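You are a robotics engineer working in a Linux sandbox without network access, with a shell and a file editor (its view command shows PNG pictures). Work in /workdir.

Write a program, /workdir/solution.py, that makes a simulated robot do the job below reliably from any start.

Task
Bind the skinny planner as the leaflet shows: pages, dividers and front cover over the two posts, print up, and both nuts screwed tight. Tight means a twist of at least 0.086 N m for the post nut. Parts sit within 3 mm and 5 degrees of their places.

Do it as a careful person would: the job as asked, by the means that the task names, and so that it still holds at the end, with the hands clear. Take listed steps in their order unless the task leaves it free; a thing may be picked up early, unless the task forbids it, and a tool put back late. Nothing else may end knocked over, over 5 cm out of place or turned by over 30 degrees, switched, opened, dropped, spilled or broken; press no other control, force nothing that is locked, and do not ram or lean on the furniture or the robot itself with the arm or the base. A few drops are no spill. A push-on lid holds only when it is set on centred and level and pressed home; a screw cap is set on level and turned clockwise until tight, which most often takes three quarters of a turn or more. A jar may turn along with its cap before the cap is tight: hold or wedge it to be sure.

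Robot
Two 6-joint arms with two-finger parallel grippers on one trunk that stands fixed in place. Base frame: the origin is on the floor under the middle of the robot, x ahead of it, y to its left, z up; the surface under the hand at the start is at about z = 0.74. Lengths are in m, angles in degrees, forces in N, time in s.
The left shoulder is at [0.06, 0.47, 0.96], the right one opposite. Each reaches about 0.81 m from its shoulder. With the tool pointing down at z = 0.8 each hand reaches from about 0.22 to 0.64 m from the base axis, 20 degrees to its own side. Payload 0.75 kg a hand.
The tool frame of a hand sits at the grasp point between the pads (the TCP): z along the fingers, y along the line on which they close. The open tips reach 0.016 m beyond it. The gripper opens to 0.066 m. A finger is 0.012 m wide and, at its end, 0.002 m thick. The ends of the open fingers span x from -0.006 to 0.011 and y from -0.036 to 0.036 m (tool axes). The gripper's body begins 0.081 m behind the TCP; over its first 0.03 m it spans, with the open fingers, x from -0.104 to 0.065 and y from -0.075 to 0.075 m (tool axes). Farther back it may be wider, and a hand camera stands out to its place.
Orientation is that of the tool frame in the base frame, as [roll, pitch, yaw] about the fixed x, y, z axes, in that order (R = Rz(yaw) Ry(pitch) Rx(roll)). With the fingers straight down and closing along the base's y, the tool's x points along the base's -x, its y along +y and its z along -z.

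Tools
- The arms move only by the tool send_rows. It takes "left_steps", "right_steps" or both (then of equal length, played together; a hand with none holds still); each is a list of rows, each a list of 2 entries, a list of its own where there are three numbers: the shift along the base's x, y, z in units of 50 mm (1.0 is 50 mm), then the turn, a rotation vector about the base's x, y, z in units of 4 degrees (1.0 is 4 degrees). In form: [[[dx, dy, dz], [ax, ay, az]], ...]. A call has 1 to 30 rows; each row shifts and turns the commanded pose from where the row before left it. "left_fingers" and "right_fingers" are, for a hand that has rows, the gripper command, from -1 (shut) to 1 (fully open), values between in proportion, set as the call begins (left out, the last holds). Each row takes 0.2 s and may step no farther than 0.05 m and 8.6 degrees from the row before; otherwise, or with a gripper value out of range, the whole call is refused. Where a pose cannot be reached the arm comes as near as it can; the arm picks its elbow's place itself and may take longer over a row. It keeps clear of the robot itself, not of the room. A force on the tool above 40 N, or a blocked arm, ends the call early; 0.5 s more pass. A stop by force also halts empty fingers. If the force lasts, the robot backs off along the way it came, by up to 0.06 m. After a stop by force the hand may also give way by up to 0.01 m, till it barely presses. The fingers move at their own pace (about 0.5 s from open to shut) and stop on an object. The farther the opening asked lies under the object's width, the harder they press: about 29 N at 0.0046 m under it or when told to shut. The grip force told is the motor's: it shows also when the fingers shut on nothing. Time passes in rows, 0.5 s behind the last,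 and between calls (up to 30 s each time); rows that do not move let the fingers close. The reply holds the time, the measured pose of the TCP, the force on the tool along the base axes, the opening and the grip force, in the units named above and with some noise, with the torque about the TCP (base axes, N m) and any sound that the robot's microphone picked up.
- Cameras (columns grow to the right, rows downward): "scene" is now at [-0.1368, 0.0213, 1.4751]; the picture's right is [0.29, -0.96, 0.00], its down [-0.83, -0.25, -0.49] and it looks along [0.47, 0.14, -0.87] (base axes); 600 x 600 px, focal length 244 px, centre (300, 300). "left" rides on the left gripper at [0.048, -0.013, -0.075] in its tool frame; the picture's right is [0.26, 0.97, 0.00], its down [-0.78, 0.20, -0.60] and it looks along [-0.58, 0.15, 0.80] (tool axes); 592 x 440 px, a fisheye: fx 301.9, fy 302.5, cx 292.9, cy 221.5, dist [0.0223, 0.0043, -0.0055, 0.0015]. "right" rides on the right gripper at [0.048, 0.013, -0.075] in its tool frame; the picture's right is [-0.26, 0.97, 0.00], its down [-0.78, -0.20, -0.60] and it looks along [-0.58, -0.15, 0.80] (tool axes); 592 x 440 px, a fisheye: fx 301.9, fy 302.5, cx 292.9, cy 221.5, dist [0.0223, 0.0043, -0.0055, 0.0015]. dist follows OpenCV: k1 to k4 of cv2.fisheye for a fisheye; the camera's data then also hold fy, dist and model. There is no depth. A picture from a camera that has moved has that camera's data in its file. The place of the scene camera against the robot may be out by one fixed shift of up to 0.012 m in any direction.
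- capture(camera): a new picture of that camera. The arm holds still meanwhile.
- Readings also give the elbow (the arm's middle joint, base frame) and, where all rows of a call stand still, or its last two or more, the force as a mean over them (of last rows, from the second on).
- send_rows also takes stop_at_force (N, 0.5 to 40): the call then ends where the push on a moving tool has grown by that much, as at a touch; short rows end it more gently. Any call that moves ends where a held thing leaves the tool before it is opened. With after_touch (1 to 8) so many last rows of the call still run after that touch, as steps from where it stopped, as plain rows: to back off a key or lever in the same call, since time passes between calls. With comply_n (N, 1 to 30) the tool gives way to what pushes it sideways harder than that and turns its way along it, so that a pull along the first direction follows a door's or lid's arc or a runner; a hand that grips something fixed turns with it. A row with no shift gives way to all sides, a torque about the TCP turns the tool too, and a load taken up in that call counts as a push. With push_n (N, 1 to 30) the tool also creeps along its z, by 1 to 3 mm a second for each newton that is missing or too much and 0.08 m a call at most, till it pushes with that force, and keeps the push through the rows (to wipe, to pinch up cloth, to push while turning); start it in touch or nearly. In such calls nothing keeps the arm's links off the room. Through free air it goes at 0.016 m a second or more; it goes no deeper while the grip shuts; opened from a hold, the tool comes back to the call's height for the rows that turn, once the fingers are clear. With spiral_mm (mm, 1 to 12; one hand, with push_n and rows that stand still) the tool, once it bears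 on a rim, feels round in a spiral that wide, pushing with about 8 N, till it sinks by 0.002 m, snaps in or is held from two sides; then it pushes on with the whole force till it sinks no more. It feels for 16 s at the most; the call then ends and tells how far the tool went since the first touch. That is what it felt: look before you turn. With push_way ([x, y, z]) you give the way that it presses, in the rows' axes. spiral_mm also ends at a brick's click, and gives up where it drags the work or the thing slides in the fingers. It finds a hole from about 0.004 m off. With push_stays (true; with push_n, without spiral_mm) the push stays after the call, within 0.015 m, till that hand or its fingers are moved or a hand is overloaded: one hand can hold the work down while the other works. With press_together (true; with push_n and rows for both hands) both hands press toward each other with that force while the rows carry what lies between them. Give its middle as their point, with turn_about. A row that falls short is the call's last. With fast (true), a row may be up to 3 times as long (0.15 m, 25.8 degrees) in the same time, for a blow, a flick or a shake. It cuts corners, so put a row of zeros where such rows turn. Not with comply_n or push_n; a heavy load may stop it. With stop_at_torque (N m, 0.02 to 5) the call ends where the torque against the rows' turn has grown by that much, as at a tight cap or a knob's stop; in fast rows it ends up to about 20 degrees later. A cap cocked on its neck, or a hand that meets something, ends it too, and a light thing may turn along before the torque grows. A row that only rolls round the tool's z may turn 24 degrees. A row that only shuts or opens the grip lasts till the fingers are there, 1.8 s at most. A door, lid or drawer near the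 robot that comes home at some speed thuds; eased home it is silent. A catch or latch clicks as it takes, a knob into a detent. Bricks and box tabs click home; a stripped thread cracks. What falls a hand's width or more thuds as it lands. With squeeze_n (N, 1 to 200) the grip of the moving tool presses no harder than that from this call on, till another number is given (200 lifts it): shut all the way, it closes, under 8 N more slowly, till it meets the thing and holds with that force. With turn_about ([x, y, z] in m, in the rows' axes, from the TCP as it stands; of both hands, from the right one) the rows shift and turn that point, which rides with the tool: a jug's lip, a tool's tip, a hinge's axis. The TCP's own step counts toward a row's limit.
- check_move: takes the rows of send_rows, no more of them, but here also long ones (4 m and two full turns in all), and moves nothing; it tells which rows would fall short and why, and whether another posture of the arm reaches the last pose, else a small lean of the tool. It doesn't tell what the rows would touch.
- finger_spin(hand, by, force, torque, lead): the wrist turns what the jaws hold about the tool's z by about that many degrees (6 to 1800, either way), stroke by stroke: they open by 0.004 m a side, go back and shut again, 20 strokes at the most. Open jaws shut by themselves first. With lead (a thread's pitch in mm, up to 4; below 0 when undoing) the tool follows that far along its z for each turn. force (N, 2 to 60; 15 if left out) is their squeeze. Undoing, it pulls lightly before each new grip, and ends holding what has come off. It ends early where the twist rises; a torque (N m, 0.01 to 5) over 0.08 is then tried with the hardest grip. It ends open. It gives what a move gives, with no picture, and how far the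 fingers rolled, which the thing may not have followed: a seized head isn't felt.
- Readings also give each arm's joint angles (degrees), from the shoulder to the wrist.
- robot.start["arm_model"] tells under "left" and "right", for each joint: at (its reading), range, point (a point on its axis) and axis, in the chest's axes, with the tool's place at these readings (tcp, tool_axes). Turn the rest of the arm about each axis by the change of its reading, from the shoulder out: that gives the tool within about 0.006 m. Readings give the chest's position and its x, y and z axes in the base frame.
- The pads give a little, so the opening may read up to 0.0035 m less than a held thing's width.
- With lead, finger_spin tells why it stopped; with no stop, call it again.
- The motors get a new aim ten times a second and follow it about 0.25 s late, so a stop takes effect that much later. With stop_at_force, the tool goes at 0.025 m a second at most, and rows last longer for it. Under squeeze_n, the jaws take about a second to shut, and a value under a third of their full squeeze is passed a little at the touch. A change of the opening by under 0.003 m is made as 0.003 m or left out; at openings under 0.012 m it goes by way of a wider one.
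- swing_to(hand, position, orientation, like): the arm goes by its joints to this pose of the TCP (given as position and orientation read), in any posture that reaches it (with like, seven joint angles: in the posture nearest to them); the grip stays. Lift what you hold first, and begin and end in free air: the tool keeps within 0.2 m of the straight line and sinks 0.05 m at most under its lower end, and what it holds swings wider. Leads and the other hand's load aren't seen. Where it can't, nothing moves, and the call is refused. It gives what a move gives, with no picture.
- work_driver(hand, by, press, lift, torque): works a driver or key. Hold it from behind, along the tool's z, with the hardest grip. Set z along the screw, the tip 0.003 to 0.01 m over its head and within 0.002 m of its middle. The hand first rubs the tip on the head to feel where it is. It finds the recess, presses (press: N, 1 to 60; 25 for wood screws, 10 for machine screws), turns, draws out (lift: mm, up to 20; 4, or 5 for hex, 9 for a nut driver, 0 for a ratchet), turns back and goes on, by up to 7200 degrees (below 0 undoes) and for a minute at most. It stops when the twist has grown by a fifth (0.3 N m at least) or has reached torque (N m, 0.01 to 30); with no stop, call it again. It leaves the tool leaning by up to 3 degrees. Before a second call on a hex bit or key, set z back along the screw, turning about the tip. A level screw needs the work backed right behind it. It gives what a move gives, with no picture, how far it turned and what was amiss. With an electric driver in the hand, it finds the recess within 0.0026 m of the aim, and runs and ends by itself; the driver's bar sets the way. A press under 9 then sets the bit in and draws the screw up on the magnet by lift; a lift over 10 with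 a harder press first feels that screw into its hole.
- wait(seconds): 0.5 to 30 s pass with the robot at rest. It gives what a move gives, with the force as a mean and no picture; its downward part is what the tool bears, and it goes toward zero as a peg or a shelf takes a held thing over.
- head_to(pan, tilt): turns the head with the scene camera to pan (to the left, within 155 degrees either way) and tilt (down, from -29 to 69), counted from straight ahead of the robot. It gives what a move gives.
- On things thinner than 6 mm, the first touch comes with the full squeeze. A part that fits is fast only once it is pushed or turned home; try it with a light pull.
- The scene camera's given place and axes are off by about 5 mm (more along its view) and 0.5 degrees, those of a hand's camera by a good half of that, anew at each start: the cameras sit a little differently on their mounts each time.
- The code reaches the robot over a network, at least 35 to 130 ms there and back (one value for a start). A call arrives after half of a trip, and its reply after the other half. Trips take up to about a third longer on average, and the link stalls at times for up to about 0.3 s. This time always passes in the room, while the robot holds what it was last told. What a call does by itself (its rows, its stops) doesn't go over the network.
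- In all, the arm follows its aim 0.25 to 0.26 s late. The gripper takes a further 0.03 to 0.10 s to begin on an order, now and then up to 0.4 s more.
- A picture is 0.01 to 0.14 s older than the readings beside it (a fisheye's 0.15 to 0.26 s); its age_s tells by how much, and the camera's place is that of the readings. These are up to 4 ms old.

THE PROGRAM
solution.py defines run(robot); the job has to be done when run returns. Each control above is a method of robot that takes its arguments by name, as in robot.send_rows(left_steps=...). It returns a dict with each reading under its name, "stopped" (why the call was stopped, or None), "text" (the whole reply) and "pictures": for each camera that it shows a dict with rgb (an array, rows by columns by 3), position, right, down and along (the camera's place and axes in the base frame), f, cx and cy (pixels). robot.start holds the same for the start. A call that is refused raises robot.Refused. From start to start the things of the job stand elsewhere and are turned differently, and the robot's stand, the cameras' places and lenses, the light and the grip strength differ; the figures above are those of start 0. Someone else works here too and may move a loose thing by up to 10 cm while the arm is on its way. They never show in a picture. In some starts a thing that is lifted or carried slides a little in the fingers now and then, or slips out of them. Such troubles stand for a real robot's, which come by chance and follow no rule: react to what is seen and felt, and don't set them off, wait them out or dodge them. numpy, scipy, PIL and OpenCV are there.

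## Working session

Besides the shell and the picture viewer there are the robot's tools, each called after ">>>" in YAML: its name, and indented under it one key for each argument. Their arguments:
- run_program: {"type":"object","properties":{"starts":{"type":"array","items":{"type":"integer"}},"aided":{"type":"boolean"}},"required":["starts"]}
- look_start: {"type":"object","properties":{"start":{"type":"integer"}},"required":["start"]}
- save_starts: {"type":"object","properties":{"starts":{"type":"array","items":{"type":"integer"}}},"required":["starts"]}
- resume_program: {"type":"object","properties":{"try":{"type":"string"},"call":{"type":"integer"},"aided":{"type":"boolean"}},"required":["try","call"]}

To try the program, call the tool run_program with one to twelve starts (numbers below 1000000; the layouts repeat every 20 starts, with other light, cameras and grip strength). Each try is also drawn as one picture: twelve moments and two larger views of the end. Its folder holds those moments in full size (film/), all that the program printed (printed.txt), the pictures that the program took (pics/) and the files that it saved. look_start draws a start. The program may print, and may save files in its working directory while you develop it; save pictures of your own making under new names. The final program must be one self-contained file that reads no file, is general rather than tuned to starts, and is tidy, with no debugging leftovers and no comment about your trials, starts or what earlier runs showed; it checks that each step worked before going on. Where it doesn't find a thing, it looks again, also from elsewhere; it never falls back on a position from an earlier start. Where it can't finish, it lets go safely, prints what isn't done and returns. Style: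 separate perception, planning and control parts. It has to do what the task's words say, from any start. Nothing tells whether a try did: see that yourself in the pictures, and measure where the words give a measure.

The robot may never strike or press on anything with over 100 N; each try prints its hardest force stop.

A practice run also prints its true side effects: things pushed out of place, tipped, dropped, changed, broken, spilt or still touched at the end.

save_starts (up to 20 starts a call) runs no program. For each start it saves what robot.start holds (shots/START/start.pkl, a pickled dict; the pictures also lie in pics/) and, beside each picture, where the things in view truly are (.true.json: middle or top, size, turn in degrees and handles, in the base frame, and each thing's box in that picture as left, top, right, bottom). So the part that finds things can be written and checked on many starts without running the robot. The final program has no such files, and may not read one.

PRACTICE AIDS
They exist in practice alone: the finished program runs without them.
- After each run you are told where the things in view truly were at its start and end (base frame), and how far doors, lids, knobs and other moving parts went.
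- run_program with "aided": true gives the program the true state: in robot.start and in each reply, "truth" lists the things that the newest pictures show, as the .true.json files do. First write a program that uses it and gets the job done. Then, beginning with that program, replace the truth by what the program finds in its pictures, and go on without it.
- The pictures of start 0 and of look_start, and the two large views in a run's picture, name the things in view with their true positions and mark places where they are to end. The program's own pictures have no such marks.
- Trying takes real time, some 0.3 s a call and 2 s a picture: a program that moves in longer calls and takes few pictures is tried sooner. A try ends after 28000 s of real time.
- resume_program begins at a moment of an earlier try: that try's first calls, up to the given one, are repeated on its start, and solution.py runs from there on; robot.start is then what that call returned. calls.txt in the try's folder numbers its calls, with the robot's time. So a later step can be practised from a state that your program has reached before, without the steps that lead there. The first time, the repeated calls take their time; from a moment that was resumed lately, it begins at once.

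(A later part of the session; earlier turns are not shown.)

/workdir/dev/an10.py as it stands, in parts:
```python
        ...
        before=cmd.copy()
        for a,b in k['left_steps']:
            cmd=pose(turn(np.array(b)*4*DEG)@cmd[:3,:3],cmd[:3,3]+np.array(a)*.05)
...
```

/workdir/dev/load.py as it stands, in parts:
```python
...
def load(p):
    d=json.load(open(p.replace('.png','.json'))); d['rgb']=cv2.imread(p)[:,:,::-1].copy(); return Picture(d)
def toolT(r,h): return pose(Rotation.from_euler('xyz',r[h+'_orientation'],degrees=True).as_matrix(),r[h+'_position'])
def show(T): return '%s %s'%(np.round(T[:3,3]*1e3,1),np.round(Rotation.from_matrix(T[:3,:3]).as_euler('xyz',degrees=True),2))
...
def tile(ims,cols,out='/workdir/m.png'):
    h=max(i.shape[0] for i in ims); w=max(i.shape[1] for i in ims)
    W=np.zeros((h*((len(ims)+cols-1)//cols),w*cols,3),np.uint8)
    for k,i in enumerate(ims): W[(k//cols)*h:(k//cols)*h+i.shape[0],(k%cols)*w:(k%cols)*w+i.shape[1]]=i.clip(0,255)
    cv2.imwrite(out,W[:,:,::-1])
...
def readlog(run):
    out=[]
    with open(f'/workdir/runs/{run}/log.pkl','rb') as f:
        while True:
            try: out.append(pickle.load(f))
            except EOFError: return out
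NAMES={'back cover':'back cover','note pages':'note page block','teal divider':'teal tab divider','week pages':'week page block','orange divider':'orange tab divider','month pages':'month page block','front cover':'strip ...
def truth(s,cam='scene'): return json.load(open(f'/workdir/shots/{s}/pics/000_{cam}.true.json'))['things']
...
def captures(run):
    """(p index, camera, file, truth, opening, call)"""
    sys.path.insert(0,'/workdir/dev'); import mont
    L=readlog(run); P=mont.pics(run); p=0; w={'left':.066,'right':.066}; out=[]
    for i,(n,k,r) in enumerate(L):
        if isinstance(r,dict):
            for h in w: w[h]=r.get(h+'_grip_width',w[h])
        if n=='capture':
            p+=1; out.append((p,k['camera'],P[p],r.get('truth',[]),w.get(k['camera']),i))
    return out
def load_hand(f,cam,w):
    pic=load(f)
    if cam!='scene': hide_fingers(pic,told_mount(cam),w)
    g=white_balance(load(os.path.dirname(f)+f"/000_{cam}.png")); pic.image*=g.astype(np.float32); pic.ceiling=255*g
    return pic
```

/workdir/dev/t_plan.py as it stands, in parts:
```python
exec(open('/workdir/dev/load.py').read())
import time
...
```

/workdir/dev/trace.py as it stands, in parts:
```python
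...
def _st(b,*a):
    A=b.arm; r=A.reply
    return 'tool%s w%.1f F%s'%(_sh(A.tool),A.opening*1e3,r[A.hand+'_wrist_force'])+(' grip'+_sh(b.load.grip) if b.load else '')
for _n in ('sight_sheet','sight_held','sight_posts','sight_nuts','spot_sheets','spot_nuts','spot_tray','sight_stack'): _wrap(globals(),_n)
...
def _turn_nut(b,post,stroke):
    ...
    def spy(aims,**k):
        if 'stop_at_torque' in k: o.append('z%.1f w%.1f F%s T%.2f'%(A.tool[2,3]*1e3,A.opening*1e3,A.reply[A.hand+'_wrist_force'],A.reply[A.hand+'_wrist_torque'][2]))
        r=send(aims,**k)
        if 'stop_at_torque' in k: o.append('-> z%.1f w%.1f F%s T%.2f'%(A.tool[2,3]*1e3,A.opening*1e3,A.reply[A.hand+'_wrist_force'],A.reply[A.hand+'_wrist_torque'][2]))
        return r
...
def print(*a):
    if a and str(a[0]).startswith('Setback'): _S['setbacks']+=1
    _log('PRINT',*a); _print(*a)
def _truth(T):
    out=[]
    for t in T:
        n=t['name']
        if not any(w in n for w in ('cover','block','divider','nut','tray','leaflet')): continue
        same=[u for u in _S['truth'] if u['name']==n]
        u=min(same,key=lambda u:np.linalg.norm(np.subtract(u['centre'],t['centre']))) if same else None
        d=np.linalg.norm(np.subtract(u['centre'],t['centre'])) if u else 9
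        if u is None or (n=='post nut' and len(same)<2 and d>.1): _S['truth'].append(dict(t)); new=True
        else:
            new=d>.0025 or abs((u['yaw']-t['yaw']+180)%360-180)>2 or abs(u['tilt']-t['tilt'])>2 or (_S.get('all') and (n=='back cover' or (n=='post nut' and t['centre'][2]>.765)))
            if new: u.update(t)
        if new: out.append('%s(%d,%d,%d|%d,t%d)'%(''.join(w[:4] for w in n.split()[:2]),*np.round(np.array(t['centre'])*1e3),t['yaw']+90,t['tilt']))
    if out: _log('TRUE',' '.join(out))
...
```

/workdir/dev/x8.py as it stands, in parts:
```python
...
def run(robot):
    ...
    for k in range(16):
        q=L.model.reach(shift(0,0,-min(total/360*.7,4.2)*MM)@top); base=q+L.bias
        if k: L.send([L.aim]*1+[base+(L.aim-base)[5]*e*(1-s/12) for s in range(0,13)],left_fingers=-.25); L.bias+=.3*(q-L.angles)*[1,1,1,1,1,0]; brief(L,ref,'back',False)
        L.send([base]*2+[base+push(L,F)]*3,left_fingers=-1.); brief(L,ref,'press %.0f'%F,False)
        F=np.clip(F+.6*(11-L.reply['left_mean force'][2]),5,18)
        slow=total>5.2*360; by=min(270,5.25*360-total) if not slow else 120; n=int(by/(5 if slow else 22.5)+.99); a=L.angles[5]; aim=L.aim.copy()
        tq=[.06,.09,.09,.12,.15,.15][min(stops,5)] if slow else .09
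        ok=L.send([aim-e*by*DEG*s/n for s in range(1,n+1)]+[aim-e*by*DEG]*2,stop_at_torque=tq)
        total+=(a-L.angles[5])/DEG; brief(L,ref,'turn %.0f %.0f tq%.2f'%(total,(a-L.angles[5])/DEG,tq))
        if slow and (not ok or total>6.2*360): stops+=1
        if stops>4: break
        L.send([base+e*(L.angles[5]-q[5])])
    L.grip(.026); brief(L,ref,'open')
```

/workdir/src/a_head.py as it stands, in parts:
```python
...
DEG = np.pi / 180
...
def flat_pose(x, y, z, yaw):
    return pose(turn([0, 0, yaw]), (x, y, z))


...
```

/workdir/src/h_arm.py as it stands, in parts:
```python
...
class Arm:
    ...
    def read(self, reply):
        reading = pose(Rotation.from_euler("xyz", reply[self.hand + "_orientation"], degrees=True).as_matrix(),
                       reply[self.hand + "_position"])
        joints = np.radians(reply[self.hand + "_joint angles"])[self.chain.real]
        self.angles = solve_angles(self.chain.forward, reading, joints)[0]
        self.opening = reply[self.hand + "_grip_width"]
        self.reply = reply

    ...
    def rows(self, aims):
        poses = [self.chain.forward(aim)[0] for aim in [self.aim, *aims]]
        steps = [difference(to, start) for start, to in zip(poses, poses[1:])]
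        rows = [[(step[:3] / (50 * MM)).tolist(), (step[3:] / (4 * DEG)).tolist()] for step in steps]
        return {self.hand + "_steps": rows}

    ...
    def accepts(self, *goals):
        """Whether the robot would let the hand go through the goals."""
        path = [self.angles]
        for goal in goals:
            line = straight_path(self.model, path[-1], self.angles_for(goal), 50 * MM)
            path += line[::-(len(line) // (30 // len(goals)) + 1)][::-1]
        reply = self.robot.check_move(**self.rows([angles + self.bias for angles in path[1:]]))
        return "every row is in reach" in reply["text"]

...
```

```bash
cd /workdir && python - <<'E'
exec(open('/workdir/dev/load.py').read())
import re,collections
C=collections.Counter()
for run in sorted(os.listdir('runs')):
    if not os.path.exists(f'runs/{run}/log.pkl'): continue
    try: L=readlog(run)
    except Exception: continue
    for n,a,r in L:
        if isinstance(r,dict):
            for l in r.get('text','').split('\n'):
                if not l.startswith(('left','right','chest','head','time','truth','taken','every row','row ')): C[re.sub(r'[-\d.]+','#',l)[:150]]+=1
for k,v in C.most_common(25): print(v,k)
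L=readlog('018_start210')
k=0
for n,a,r in L:
    if n=='capture':
        k+=1
        if 113<=k<=129:
            T=r['truth']; b=[t for t in T if t['name']=='back cover']; nn=[t for t in T if t['name']=='post nut' and t['centre'][2]>.76]
            print('p',k,[ (t['centre'],t['yaw']) for t in b+nn])
    elif 119<=k<=125 and isinstance(r,dict):
        h='left'; rows=np.array(a.get('left_steps',[[[0,0,0],[0,0,0]]]))
        print('   ',r['time'],'pos',r[h+'_position'],'j6',r[h+'_joint angles'][-1],'w',r[h+'_grip_width'],'F',r[h+'_wrist_force'],'T',r[h+'_wrist_torque'][2],'turn %.0f'%(rows[:,1,2].sum()*4),{x:y for x,y in a.items() if 'steps' not in x},(r['stopped'] or '')[:60])
E
```

```text
Traceback (most recent call last):
  File "<stdin>", line 8, in <module>
ValueError: too many values to unpack (expected 3)
```

```bash
cd /workdir && python - <<'E'
exec(open('/workdir/dev/load.py').read())
import re,collections
C=collections.Counter()
for run in sorted(os.listdir('runs')):
    if not os.path.exists(f'runs/{run}/log.pkl') or run<'017': continue
    L=readlog(run)
    for n,a,r in L:
        if isinstance(r,dict):
            for l in r.get('text','').split('\n'):
                if not l.startswith(('left','right','chest','head','time','truth','taken','every row','row ')): C[re.sub(r'[-\d.]+','#',l)[:150]]+=1
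for k,v in C.most_common(25): print(v,k)
L=readlog('018_start210')
k=0
for n,a,r in L:
    if n=='capture':
        k+=1
        if 113<=k<=129:
            T=r['truth']; b=[t for t in T if t['name']=='back cover']; nn=[t for t in T if t['name']=='post nut' and t['centre'][2]>.76]
            print('p',k,[ (t['centre'],t['yaw']) for t in b+nn])
    elif 119<=k<=125 and isinstance(r,dict):
        h='left'; rows=np.array(a.get('left_steps',[[[0,0,0],[0,0,0]]]))
        print('   ',r['time'],'pos',r[h+'_position'],'j6',r[h+'_joint angles'][-1],'w',r[h+'_grip_width'],'F',r[h+'_wrist_force'],'T',r[h+'_wrist_torque'][2],'turn %.0f'%(rows[:,1,2].sum()*4),{x:y for x,y in a.items() if 'steps' not in x},(r['stopped'] or '')[:60])
E
```

```text
79 stops so far: #, the hardest at # N
66 stopped in row # (left hand): the torque grew by the amount asked; the commanded pose is now the measured one
24 stopped in row # (left hand): the held thing left the tool; the commanded pose is now the measured one
6 stopped in row # (left hand): the force on the tool passed its limit at # N (the readings are from after the stop); the commanded pose is now the meas
3 fingers rolled: #
3 strokes: #
2 stopped: the twist at the wrist rose to the torque asked for
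1 stopped: the arm has no room for the strokes
p 113 [([0.313, -0.008, 0.757], -93.0), ([0.278, 0.012, 0.772], -113.0)]
p 114 [([0.313, -0.01, 0.757], -93.0), ([0.278, 0.011, 0.772], 157.0)]
p 115 [([0.312, -0.01, 0.757], -93.0), ([0.277, 0.011, 0.772], 68.0)]
p 116 [([0.311, -0.009, 0.757], -93.0), ([0.276, 0.011, 0.772], -12.0)]
p 117 [([0.314, -0.011, 0.757], -96.0), ([0.28, 0.011, 0.772], -36.0)]
p 118 [([0.311, -0.01, 0.757], -97.0), ([0.277, 0.013, 0.772], -40.0)]
p 119 [([0.313, -0.01, 0.757], -97.0), ([0.28, 0.013, 0.772], -42.0)]
    738.3 pos [0.2802, 0.0156, 0.7888] j6 134.8 w 0.0137 F [-1.1, 2.5, 9.0] T 0.05 turn 0 {'left_fingers': -1.0, 'squeeze_n': 200} 
    745.6 pos [0.2753, 0.0155, 0.7838] j6 50.2 w 0.0129 F [2.2, -3.2, 0.9] T -0.15 turn -90 {'stop_at_torque': 0.09} stopped in row 18 (left hand): the torque grew by the amount
    746.4 pos [0.2762, 0.017, 0.7842] j6 50.3 w 0.0129 F [-5.5, 10.3, -0.5] T 0.09 turn -1 {} 
    748.4 pos [0.2807, 0.0163, 0.7888] j6 134.1 w 0.025 F [-4.6, 9.7, 2.7] T -0.2 turn 83 {'left_fingers': -0.24242424242424243} 
p 120 [([0.314, -0.009, 0.757], -98.0), ([0.281, 0.015, 0.772], -51.0)]
    750.0 pos [0.2805, 0.0156, 0.7889] j6 134.8 w 0.014 F [0.7, 0.8, 11.9] T -0.11 turn 0 {'left_fingers': -1.0, 'squeeze_n': 200} 
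    756.4 pos [0.2742, 0.0149, 0.7861] j6 69.6 w 0.0101 F [1.0, -1.9, 0.0] T -0.12 turn -90 {'stop_at_torque': 0.09} stopped in row 14 (left hand): the torque grew by the amount
    757.1 pos [0.2743, 0.0152, 0.7863] j6 69.7 w 0.0101 F [-5.1, 9.6, -0.1] T -0.03 turn 0 {} 
    759.5 pos [0.279, 0.0161, 0.7891] j6 133.8 w 0.0254 F [-4.1, 11.0, 2.6] T -0.04 turn 64 {'left_fingers': -0.24242424242424243} 
p 121 [([0.314, -0.009, 0.757], -96.0), ([0.28, 0.013, 0.772], -49.0)]
    761.8 pos [0.2795, 0.016, 0.7891] j6 134.1 w 0.0452 F [0.5, -1.9, 0.0] T -0.04 turn 0 {'left_fingers': 0.3757575757575755} 
    763.0 pos [0.2813, 0.0173, 0.8133] j6 134.5 w 0.0452 F [-0.4, 0.7, -6.0] T -0.05 turn 0 {} 
    764.6 pos [0.282, 0.017, 0.8145] j6 134.5 w 0.0659 F [2.3, -2.2, -4.8] T -0.06 turn 0 {'left_fingers': 1.0} 
    766.0 pos [0.3039, 0.0309, 0.826] j6 131.2 w 0.0659 F [7.0, -12.0, -2.8] T 0.1 turn 0 {} 
p 122 [([0.314, -0.009, 0.757], -96.0), ([0.28, 0.013, 0.772], -49.0)]
p 123 [([0.314, -0.009, 0.757], -96.0), ([0.28, 0.013, 0.772], -49.0)]
    767.6 pos [0.3013, 0.0299, 0.8292] j6 129.7 w 0.0659 F [-4.0, 7.4, -1.0] T 0.12 turn -1 {} 
p 124 [([0.314, -0.009, 0.757], -96.0), ([0.28, 0.013, 0.772], -49.0)]
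    769.1 pos [0.302, 0.0292, 0.8292] j6 129.7 w 0.0351 F [-1.0, 0.3, -0.1] T 0.01 turn 0 {'left_fingers': 0.04848484848484835} 
    771.1 pos [0.2806, 0.0175, 0.7956] j6 133.4 w 0.0351 F [1.4, 0.2, 3.3] T -0.08 turn 0 {} 
    773.7 pos [0.281, 0.0163, 0.7839] j6 133.4 w 0.0351 F [1.8, -2.2, 2.6] T -0.14 turn 1 {} 
    775.3 pos [0.2807, 0.0182, 0.7835] j6 132.9 w 0.014 F [0.3, -3.4, 9.9] T 0.07 turn -1 {'left_fingers': -1.0, 'squeeze_n': 200} 
    783.9 pos [0.2812, 0.0188, 0.7834] j6 41.7 w 0.014 F [-1.5, 3.1, 8.2] T 0.18 turn -90 {'stop_at_torque': 0.09} 
    784.6 pos [0.2811, 0.0188, 0.7834] j6 40.2 w 0.014 F [-1.6, 4.6, 0.4] T 0.21 turn -1 {} 
    787.1 pos [0.2835, 0.0196, 0.7869] j6 132.0 w 0.025 F [-1.9, 5.5, -0.1] T -0.11 turn 91 {'left_fingers': -0.24242424242424243} 
p 125 [([0.312, -0.007, 0.757], -97.0), ([0.279, 0.016, 0.772], -140.0)]
    788.8 pos [0.2833, 0.0185, 0.7871] j6 132.4 w 0.014 F [2.9, -3.6, 6.3] T -0.09 turn -0 {'left_fingers': -1.0, 'squeeze_n': 200} 
    795.6 pos [0.2782, 0.0175, 0.7847] j6 52.2 w 0.0129 F [1.0, -2.0, 0.4] T -0.16 turn -90 {'stop_at_torque': 0.09} stopped in row 18 (left hand): the torque grew by the amount
    796.4 pos [0.2813, 0.0192, 0.7869] j6 52.4 w 0.0129 F [-4.0, 12.3, 1.2] T -0.12 turn -2 {} 
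    798.5 pos [0.2836, 0.0186, 0.7892] j6 133.9 w 0.0246 F [-4.5, 11.4, 1.9] T -0.13 turn 81 {'left_fingers': -0.24242424242424243} 
p 126 [([0.318, -0.008, 0.757], -100.0), ([0.285, 0.016, 0.772], -142.0)]
p 127 [([0.317, -0.009, 0.757], -98.0), ([0.283, 0.014, 0.772], -140.0)]
p 128 [([0.316, -0.01, 0.757], -99.0), ([0.283, 0.014, 0.772], -141.0)]
p 129 [([0.315, -0.011, 0.757], -101.0), ([0.283, 0.014, 0.772], -143.0)]
```

```bash
cd /workdir && cat > /tmp/b.py <<'E'
exec(open('/workdir/dev/load.py').read())
run,lo,hi=sys.argv[1],int(sys.argv[2]),int(sys.argv[3])
L=readlog(run)
k=0; last=None
for n,a,r in L:
    if n=='capture':
        k+=1
        if lo<=k<=hi:
            T=r['truth']; b=[t for t in T if t['name']=='back cover']; nn=[t for t in T if t['name']=='post nut' and t['centre'][2]>.76]; f=[t for t in T if 'front' in t['name']]
            if b and nn:
                s=(b[0]['centre'][:2],b[0]['yaw'],[(t['centre'][2],(t['yaw']-b[0]['yaw'])%360,t['tilt']) for t in nn],[t['foot_top_z'] for t in f])
                if s!=last: print('p',k,*s)
                last=s
    elif lo<=k<=hi and isinstance(r,dict) and (a.get('left_fingers')==-1 or 'stop_at_torque' in a):
        h='left'; rows=np.array(a.get('left_steps',[[[0,0,0],[0,0,0]]]))
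        print('   ',r['time'],np.round(np.array(r[h+'_position'])*1e3,1),'j6',r[h+'_joint angles'][-1],'w',r[h+'_grip_width'],'Fz',r[h+'_wrist_force'][2],'T',r[h+'_wrist_torque'][2],'turn %.0f'%(rows[:,1,2].sum()*4),(r['stopped'] or '')[30:60])
E
python /tmp/b.py 018_start217 142 219; echo; python /tmp/b.py 018_start219 132 187
```

```text
p 142 [0.353, 0.03] -101.0 [(0.772, 343.0, 0)] [[0.764, 0.767]]
    784.1 [321.5  53.2 786. ] j6 133.0 w 0.0135 Fz 6.5 T -0.03 turn 0 
    793.1 [321.6  52.9 785.9] j6 42.8 w 0.0135 Fz 3.8 T 0.12 turn -90 
p 143 [0.352, 0.031] -102.0 [(0.772, 254.0, 0)] [[0.764, 0.767]]
    797.9 [321.3  53.3 786.2] j6 132.8 w 0.0135 Fz 6.1 T 0.03 turn 0 
    800.9 [321.3  53.3 786.1] j6 109.1 w 0.0135 Fz 0.1 T -0.22 turn -90 the torque grew by the amount 
p 144 [0.353, 0.03] -102.0 [(0.772, 234.0, 0)] [[0.764, 0.767]]
    805.1 [322.6  54.4 786.6] j6 134.1 w 0.0138 Fz 8.1 T -0.02 turn 0 
    812.2 [317.6  54.8 784.7] j6 47.6 w 0.0127 Fz 0.0 T -0.17 turn -90  the torque grew by the amount
p 145 [0.358, 0.03] -104.0 [(0.772, 232.0, 0)] [[0.764, 0.767]]
    816.8 [323.7  51.9 789.2] j6 135.0 w 0.0135 Fz 10.4 T -0.04 turn 0 
    821.6 [319.6  52.1 782.4] j6 75.8 w 0.0 Fz -0.4 T -0.08 turn -90  the held thing left the tool;
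p 146 [0.412, 0.076] -56.0 [(0.772, 231.0, 0)] [[0.764, 0.767]]
    847.9 [415.2  71.3 771.1] j6 82.2 w 0.0558 Fz 3.8 T 0.03 turn 0 
p 153 [0.366, 0.031] -96.0 [(0.772, 232.0, 0)] [[0.764, 0.767]]
    905.2 [331.8  50.6 783.2] j6 132.8 w 0.0138 Fz 5.7 T 0.17 turn -0 
    910.6 [328.1  52.7 781.5] j6 41.0 w 0.0132 Fz 8.7 T 0.12 turn -90 
p 159 [0.365, 0.031] -103.0 [(0.772, 178.0, 0)] [[0.764, 0.767]]
    915.4 [333.3  51.2 785.7] j6 132.6 w 0.0138 Fz 3.5 T 0.05 turn -0 
    921.8 [328.5  50.1 784.5] j6 65.8 w 0.0 Fz -0.1 T -0.04 turn -90  the held thing left the tool;
p 160 [0.396, 0.038] -92.0 [(0.772, 178.0, 0)] [[0.764, 0.767]]
    948.9 [399.9  33.4 770.5] j6 49.7 w 0.0558 Fz 4.2 T 0.08 turn 0 
p 166 [0.364, 0.029] -96.0 [(0.772, 179.0, 0)] [[0.764, 0.767]]
    1103.5 [328.8  49.1 784.2] j6 132.7 w 0.0138 Fz 9.9 T 0.06 turn -0 
    1111.7 [326.4  49.2 781.4] j6 40.7 w 0.0135 Fz 7.8 T 0.09 turn -90 
p 208 [0.363, 0.028] -102.0 [(0.772, 146.0, 0)] [[0.764, 0.767]]
    1116.5 [331.3  50.4 785.5] j6 132.5 w 0.0138 Fz 4.4 T 0.03 turn -0 
    1121.9 [327.   47.5 784.5] j6 81.0 w 0.0123 Fz 0.2 T -0.13 turn -90  the torque grew by the amount
p 209 [0.365, 0.028] -102.0 [(0.772, 145.0, 0)] [[0.764, 0.767]]
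    1126.3 [332.1  49.6 788.4] j6 134.4 w 0.0138 Fz 11.2 T -0.09 turn 0 
    1131.1 [327.2  47.5 781.9] j6 85.5 w 0.0 Fz -0.7 T 0.0 turn -90  the held thing left the tool;
p 210 [0.391, 0.044] -117.0 [(0.772, 146.0, 0)] [[0.764, 0.767]]
    1152.1 [388.5  42.2 767.8] j6 26.5 w 0.0558 Fz 3.6 T 0.14 turn 0 
p 214 [0.366, 0.026] -97.0 [(0.772, 146.0, 0)] [[0.764, 0.767]]
    1176.2 [331.3  47.7 785.1] j6 132.7 w 0.0138 Fz 11.5 T 0.15 turn -0 
    1183.5 [326.5  47.6 782.6] j6 41.3 w 0.0127 Fz 9.6 T 0.32 turn -90 
p 217 [0.361, 0.02] -111.0 [(0.772, 146.0, 0)] [[0.764, 0.767]]
    1188.3 [332.6  47.5 784.3] j6 132.7 w 0.0135 Fz 3.7 T 0.0 turn -0 
    1196.9 [328.7  47.1 783.1] j6 41.0 w 0.0125 Fz 2.7 T 0.17 turn -90 
p 218 [0.36, 0.015] -117.0 [(0.772, 146.0, 0)] [[0.764, 0.767]]
    1201.7 [333.4  45.3 786.1] j6 132.3 w 0.0135 Fz 6.1 T -0.05 turn -0 
    1207.3 [328.1  44.9 784.9] j6 66.4 w 0.0127 Fz 0.4 T -0.09 turn -90  the torque grew by the amount
p 219 [0.359, 0.016] -120.0 [(0.772, 146.0, 0)] [[0.764, 0.767]]
    1211.7 [334.   46.  788.5] j6 134.3 w 0.0135 Fz 10.7 T -0.08 turn 0 
    1215.2 [328.7  43.9 782. ] j6 92.6 w 0.0 Fz 0.3 T -0.05 turn -90 the held thing left the tool; 

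p 132 [0.36, 0.069] -102.0 [(0.772, 349.0, 0)] [[0.764, 0.767]]
    1071.8 [325.8  90.8 786.9] j6 133.0 w 0.0135 Fz 6.8 T 0.08 turn 0 
    1079.6 [326.   90.6 786.7] j6 43.2 w 0.0135 Fz 6.3 T 0.22 turn -90 
p 133 [0.359, 0.07] -102.0 [(0.772, 259.0, 0)] [[0.764, 0.767]]
    1084.4 [325.9  90.6 787.1] j6 132.8 w 0.0135 Fz 4.8 T -0.03 turn -0 
    1087.4 [325.2  90.3 787. ] j6 105.4 w 0.0135 Fz 2.2 T -0.2 turn -90 the torque grew by the amount 
p 134 [0.36, 0.069] -105.0 [(0.772, 242.0, 0)] [[0.764, 0.767]]
    1092.2 [326.7  91.3 787.2] j6 134.2 w 0.0138 Fz 5.6 T -0.07 turn 0 
    1097.2 [322.4  90.6 786.2] j6 76.7 w 0.0125 Fz 2.5 T -0.12 turn -90  the torque grew by the amount
p 135 [0.361, 0.069] -105.0 [(0.772, 235.0, 0)] [[0.764, 0.767]]
    1102.0 [327.6  92.  788.2] j6 135.1 w 0.0138 Fz 10.1 T 0.01 turn 0 
    1107.8 [323.7  89.8 785.9] j6 69.7 w 0.0127 Fz 1.4 T -0.17 turn -90  the torque grew by the amount
p 136 [0.363, 0.07] -105.0 [(0.772, 231.0, 0)] [[0.764, 0.767]]
    1112.4 [327.4  91.5 789. ] j6 135.1 w 0.0135 Fz 8.8 T -0.02 turn 0 
    1118.1 [323.6  90.3 786. ] j6 71.4 w 0.0125 Fz 2.6 T -0.14 turn -90  the torque grew by the amount
p 137 [0.362, 0.07] -104.0 [(0.772, 228.0, 0)] [[0.764, 0.767]]
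    1122.7 [326.9  91.6 789. ] j6 135.2 w 0.0135 Fz 10.5 T -0.06 turn 0 
    1126.3 [323.2  90.  782.5] j6 96.0 w 0.0 Fz 1.0 T -0.15 turn -90 the held thing left the tool; 
p 138 [0.387, 0.143] -41.0 [(0.772, 228.0, 0)] [[0.764, 0.767]]
    1154.2 [385.6 140.8 770.3] j6 93.2 w 0.0556 Fz 3.9 T 0.05 turn 0 
p 145 [0.362, 0.074] -100.0 [(0.772, 228.0, 0)] [[0.764, 0.767]]
p 149 [0.362, 0.074] -100.0 [(0.772, 228.0, 0), (0.799, 188.0, 0)] [[0.764, 0.767]]
p 151 [0.362, 0.074] -100.0 [(0.772, 228.0, 0)] [[0.764, 0.767]]
    1362.4 [326.2  95.8 784.9] j6 132.9 w 0.0138 Fz 4.9 T -0.03 turn -0 
    1369.8 [325.8  97.2 783.5] j6 41.5 w 0.0138 Fz 7.4 T 0.1 turn -90 
p 186 [0.355, 0.072] -108.0 [(0.772, 178.0, 0)] [[0.764, 0.767]]
    1374.8 [327.9  96.5 785.3] j6 132.5 w 0.0135 Fz 1.6 T 0.09 turn -0 
    1382.2 [326.7  99.  785.1] j6 41.3 w 0.012 Fz 2.5 T 0.16 turn -90 
p 187 [0.337, 0.061] -150.0 [(0.772, 178.0, 0)] [[0.764, 0.767]]
    1387.2 [328.5  95.3 786.3] j6 132.3 w 0.0135 Fz 1.6 T -0.08 turn -0 
    1395.1 [322.1  96.3 786. ] j6 41.3 w 0.0117 Fz 3.5 T 0.11 turn -90 
```

```bash
cd /workdir && cat > /tmp/c.py <<'E'
exec(open('/workdir/dev/load.py').read())
import copy,types
C=captures('020_start7')
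ims=[]
for p,cam,f,T,w,i in C:
    if p in (34,35):
        pic=load_hand(f,cam,w)
        t=[t for t in T if t['name']=='cover tray'][0]; print(t)
        guess=flat_pose(.3757,.0363,.75,-5.2*DEG)
        im=cv2.resize(pic.image.clip(0,255).astype(np.uint8),None,fx=1.3,fy=1.3)
        ims.append(im)
tile(ims,2)
E
python /tmp/c.py
```

```text
{'name': 'cover tray', 'centre': [0.373, 0.031, 0.749], 'size': [0.26, 0.28, 0.018], 'yaw': -95.0, 'tilt': 0, 'foot_top_z': [0.74, 0.758]}
{'name': 'cover tray', 'centre': [0.373, 0.031, 0.749], 'size': [0.26, 0.28, 0.018], 'yaw': -95.0, 'tilt': 0, 'foot_top_z': [0.74, 0.758]}
```

View /workdir/m.png

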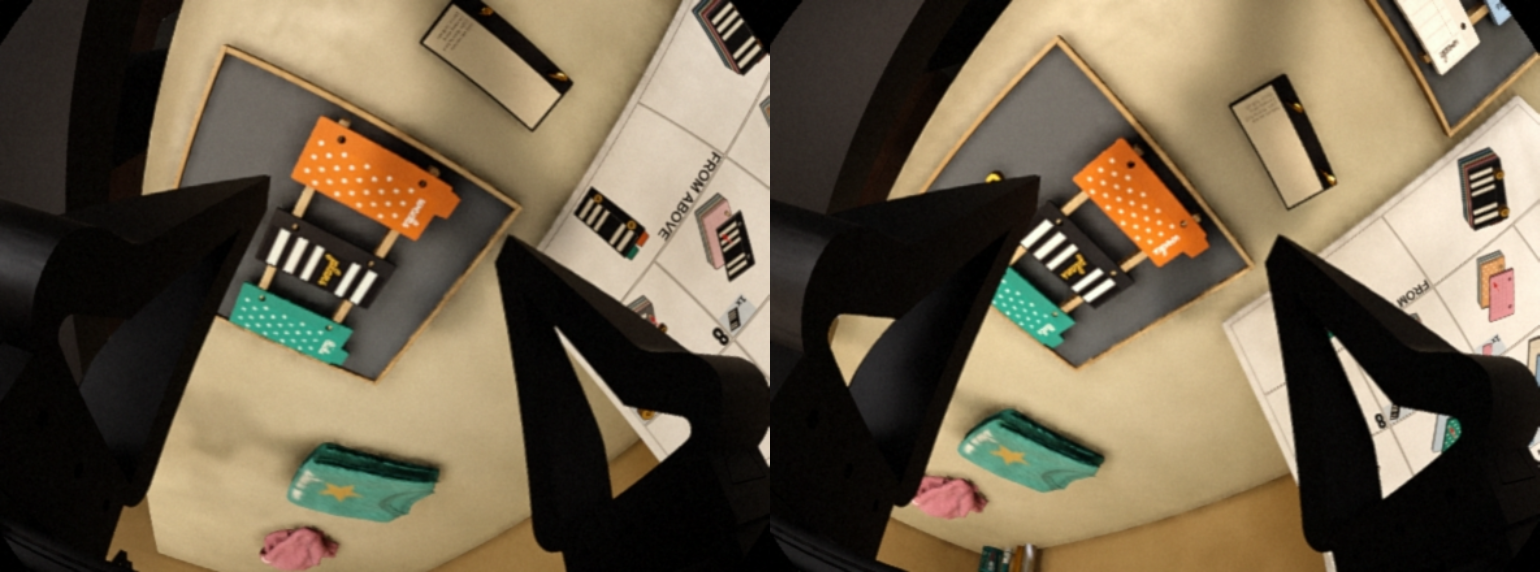

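```bash
cd /workdir; ls; ls dev src; wc -l src/*.py
```

```text
dev
layouts.txt
m.png
old
pics
runs
shots
solution.py
src
start0
dev:
an1.py
an10.py
an11.py
an12.py
an13.py
an14.py
an2.py
an3.py
an4.py
an5.py
an6.py
an7.py
an8.py
an9.py
base0.py
build.py
cases
cases.py
col_a.pkl
col_b.pkl
finger.py
geom.py
kin0.py
lab.py
lay.py
load.py
meas.py
mont.py
nutcases.pkl
nutrows.pkl
nuts.py
nv.sh
rec.py
replay.py
sheets.py
t_col.py
t_col2.py
t_col3.py
t_col4.py
t_col5.py
t_drop.py
t_drop2.py
t_far.py
t_holes.py
t_m2.py
t_m3.py
t_meas.py
t_meas2.py
t_nut.py
t_nut2.py
t_nut3.py
t_pl1.py
t_pl2.py
t_pl3.py
t_plan.py
t_scene.py
t_search.py
t_search2.py
t_tray.py
t_tz.py
t_wedge.py
trace.py
tv.sh
vis0.py
vis1.py
x1.py
x10.py
x2.py
x3.py
x4.py
x5.py
x6.py
x7.py
x8.py
x9.py

src:
a_head.py
b_edges.py
c_fit.py
d_find.py
e_sight.py
f_model.py
g_plan.py
h_arm.py
i_find.py
j_task.py
  116 src/a_head.py
  181 src/b_edges.py
  128 src/c_fit.py
  105 src/d_find.py
  238 src/e_sight.py
  172 src/f_model.py
  302 src/g_plan.py
  199 src/h_arm.py
  150 src/i_find.py
  434 src/j_task.py
 2025 total
```

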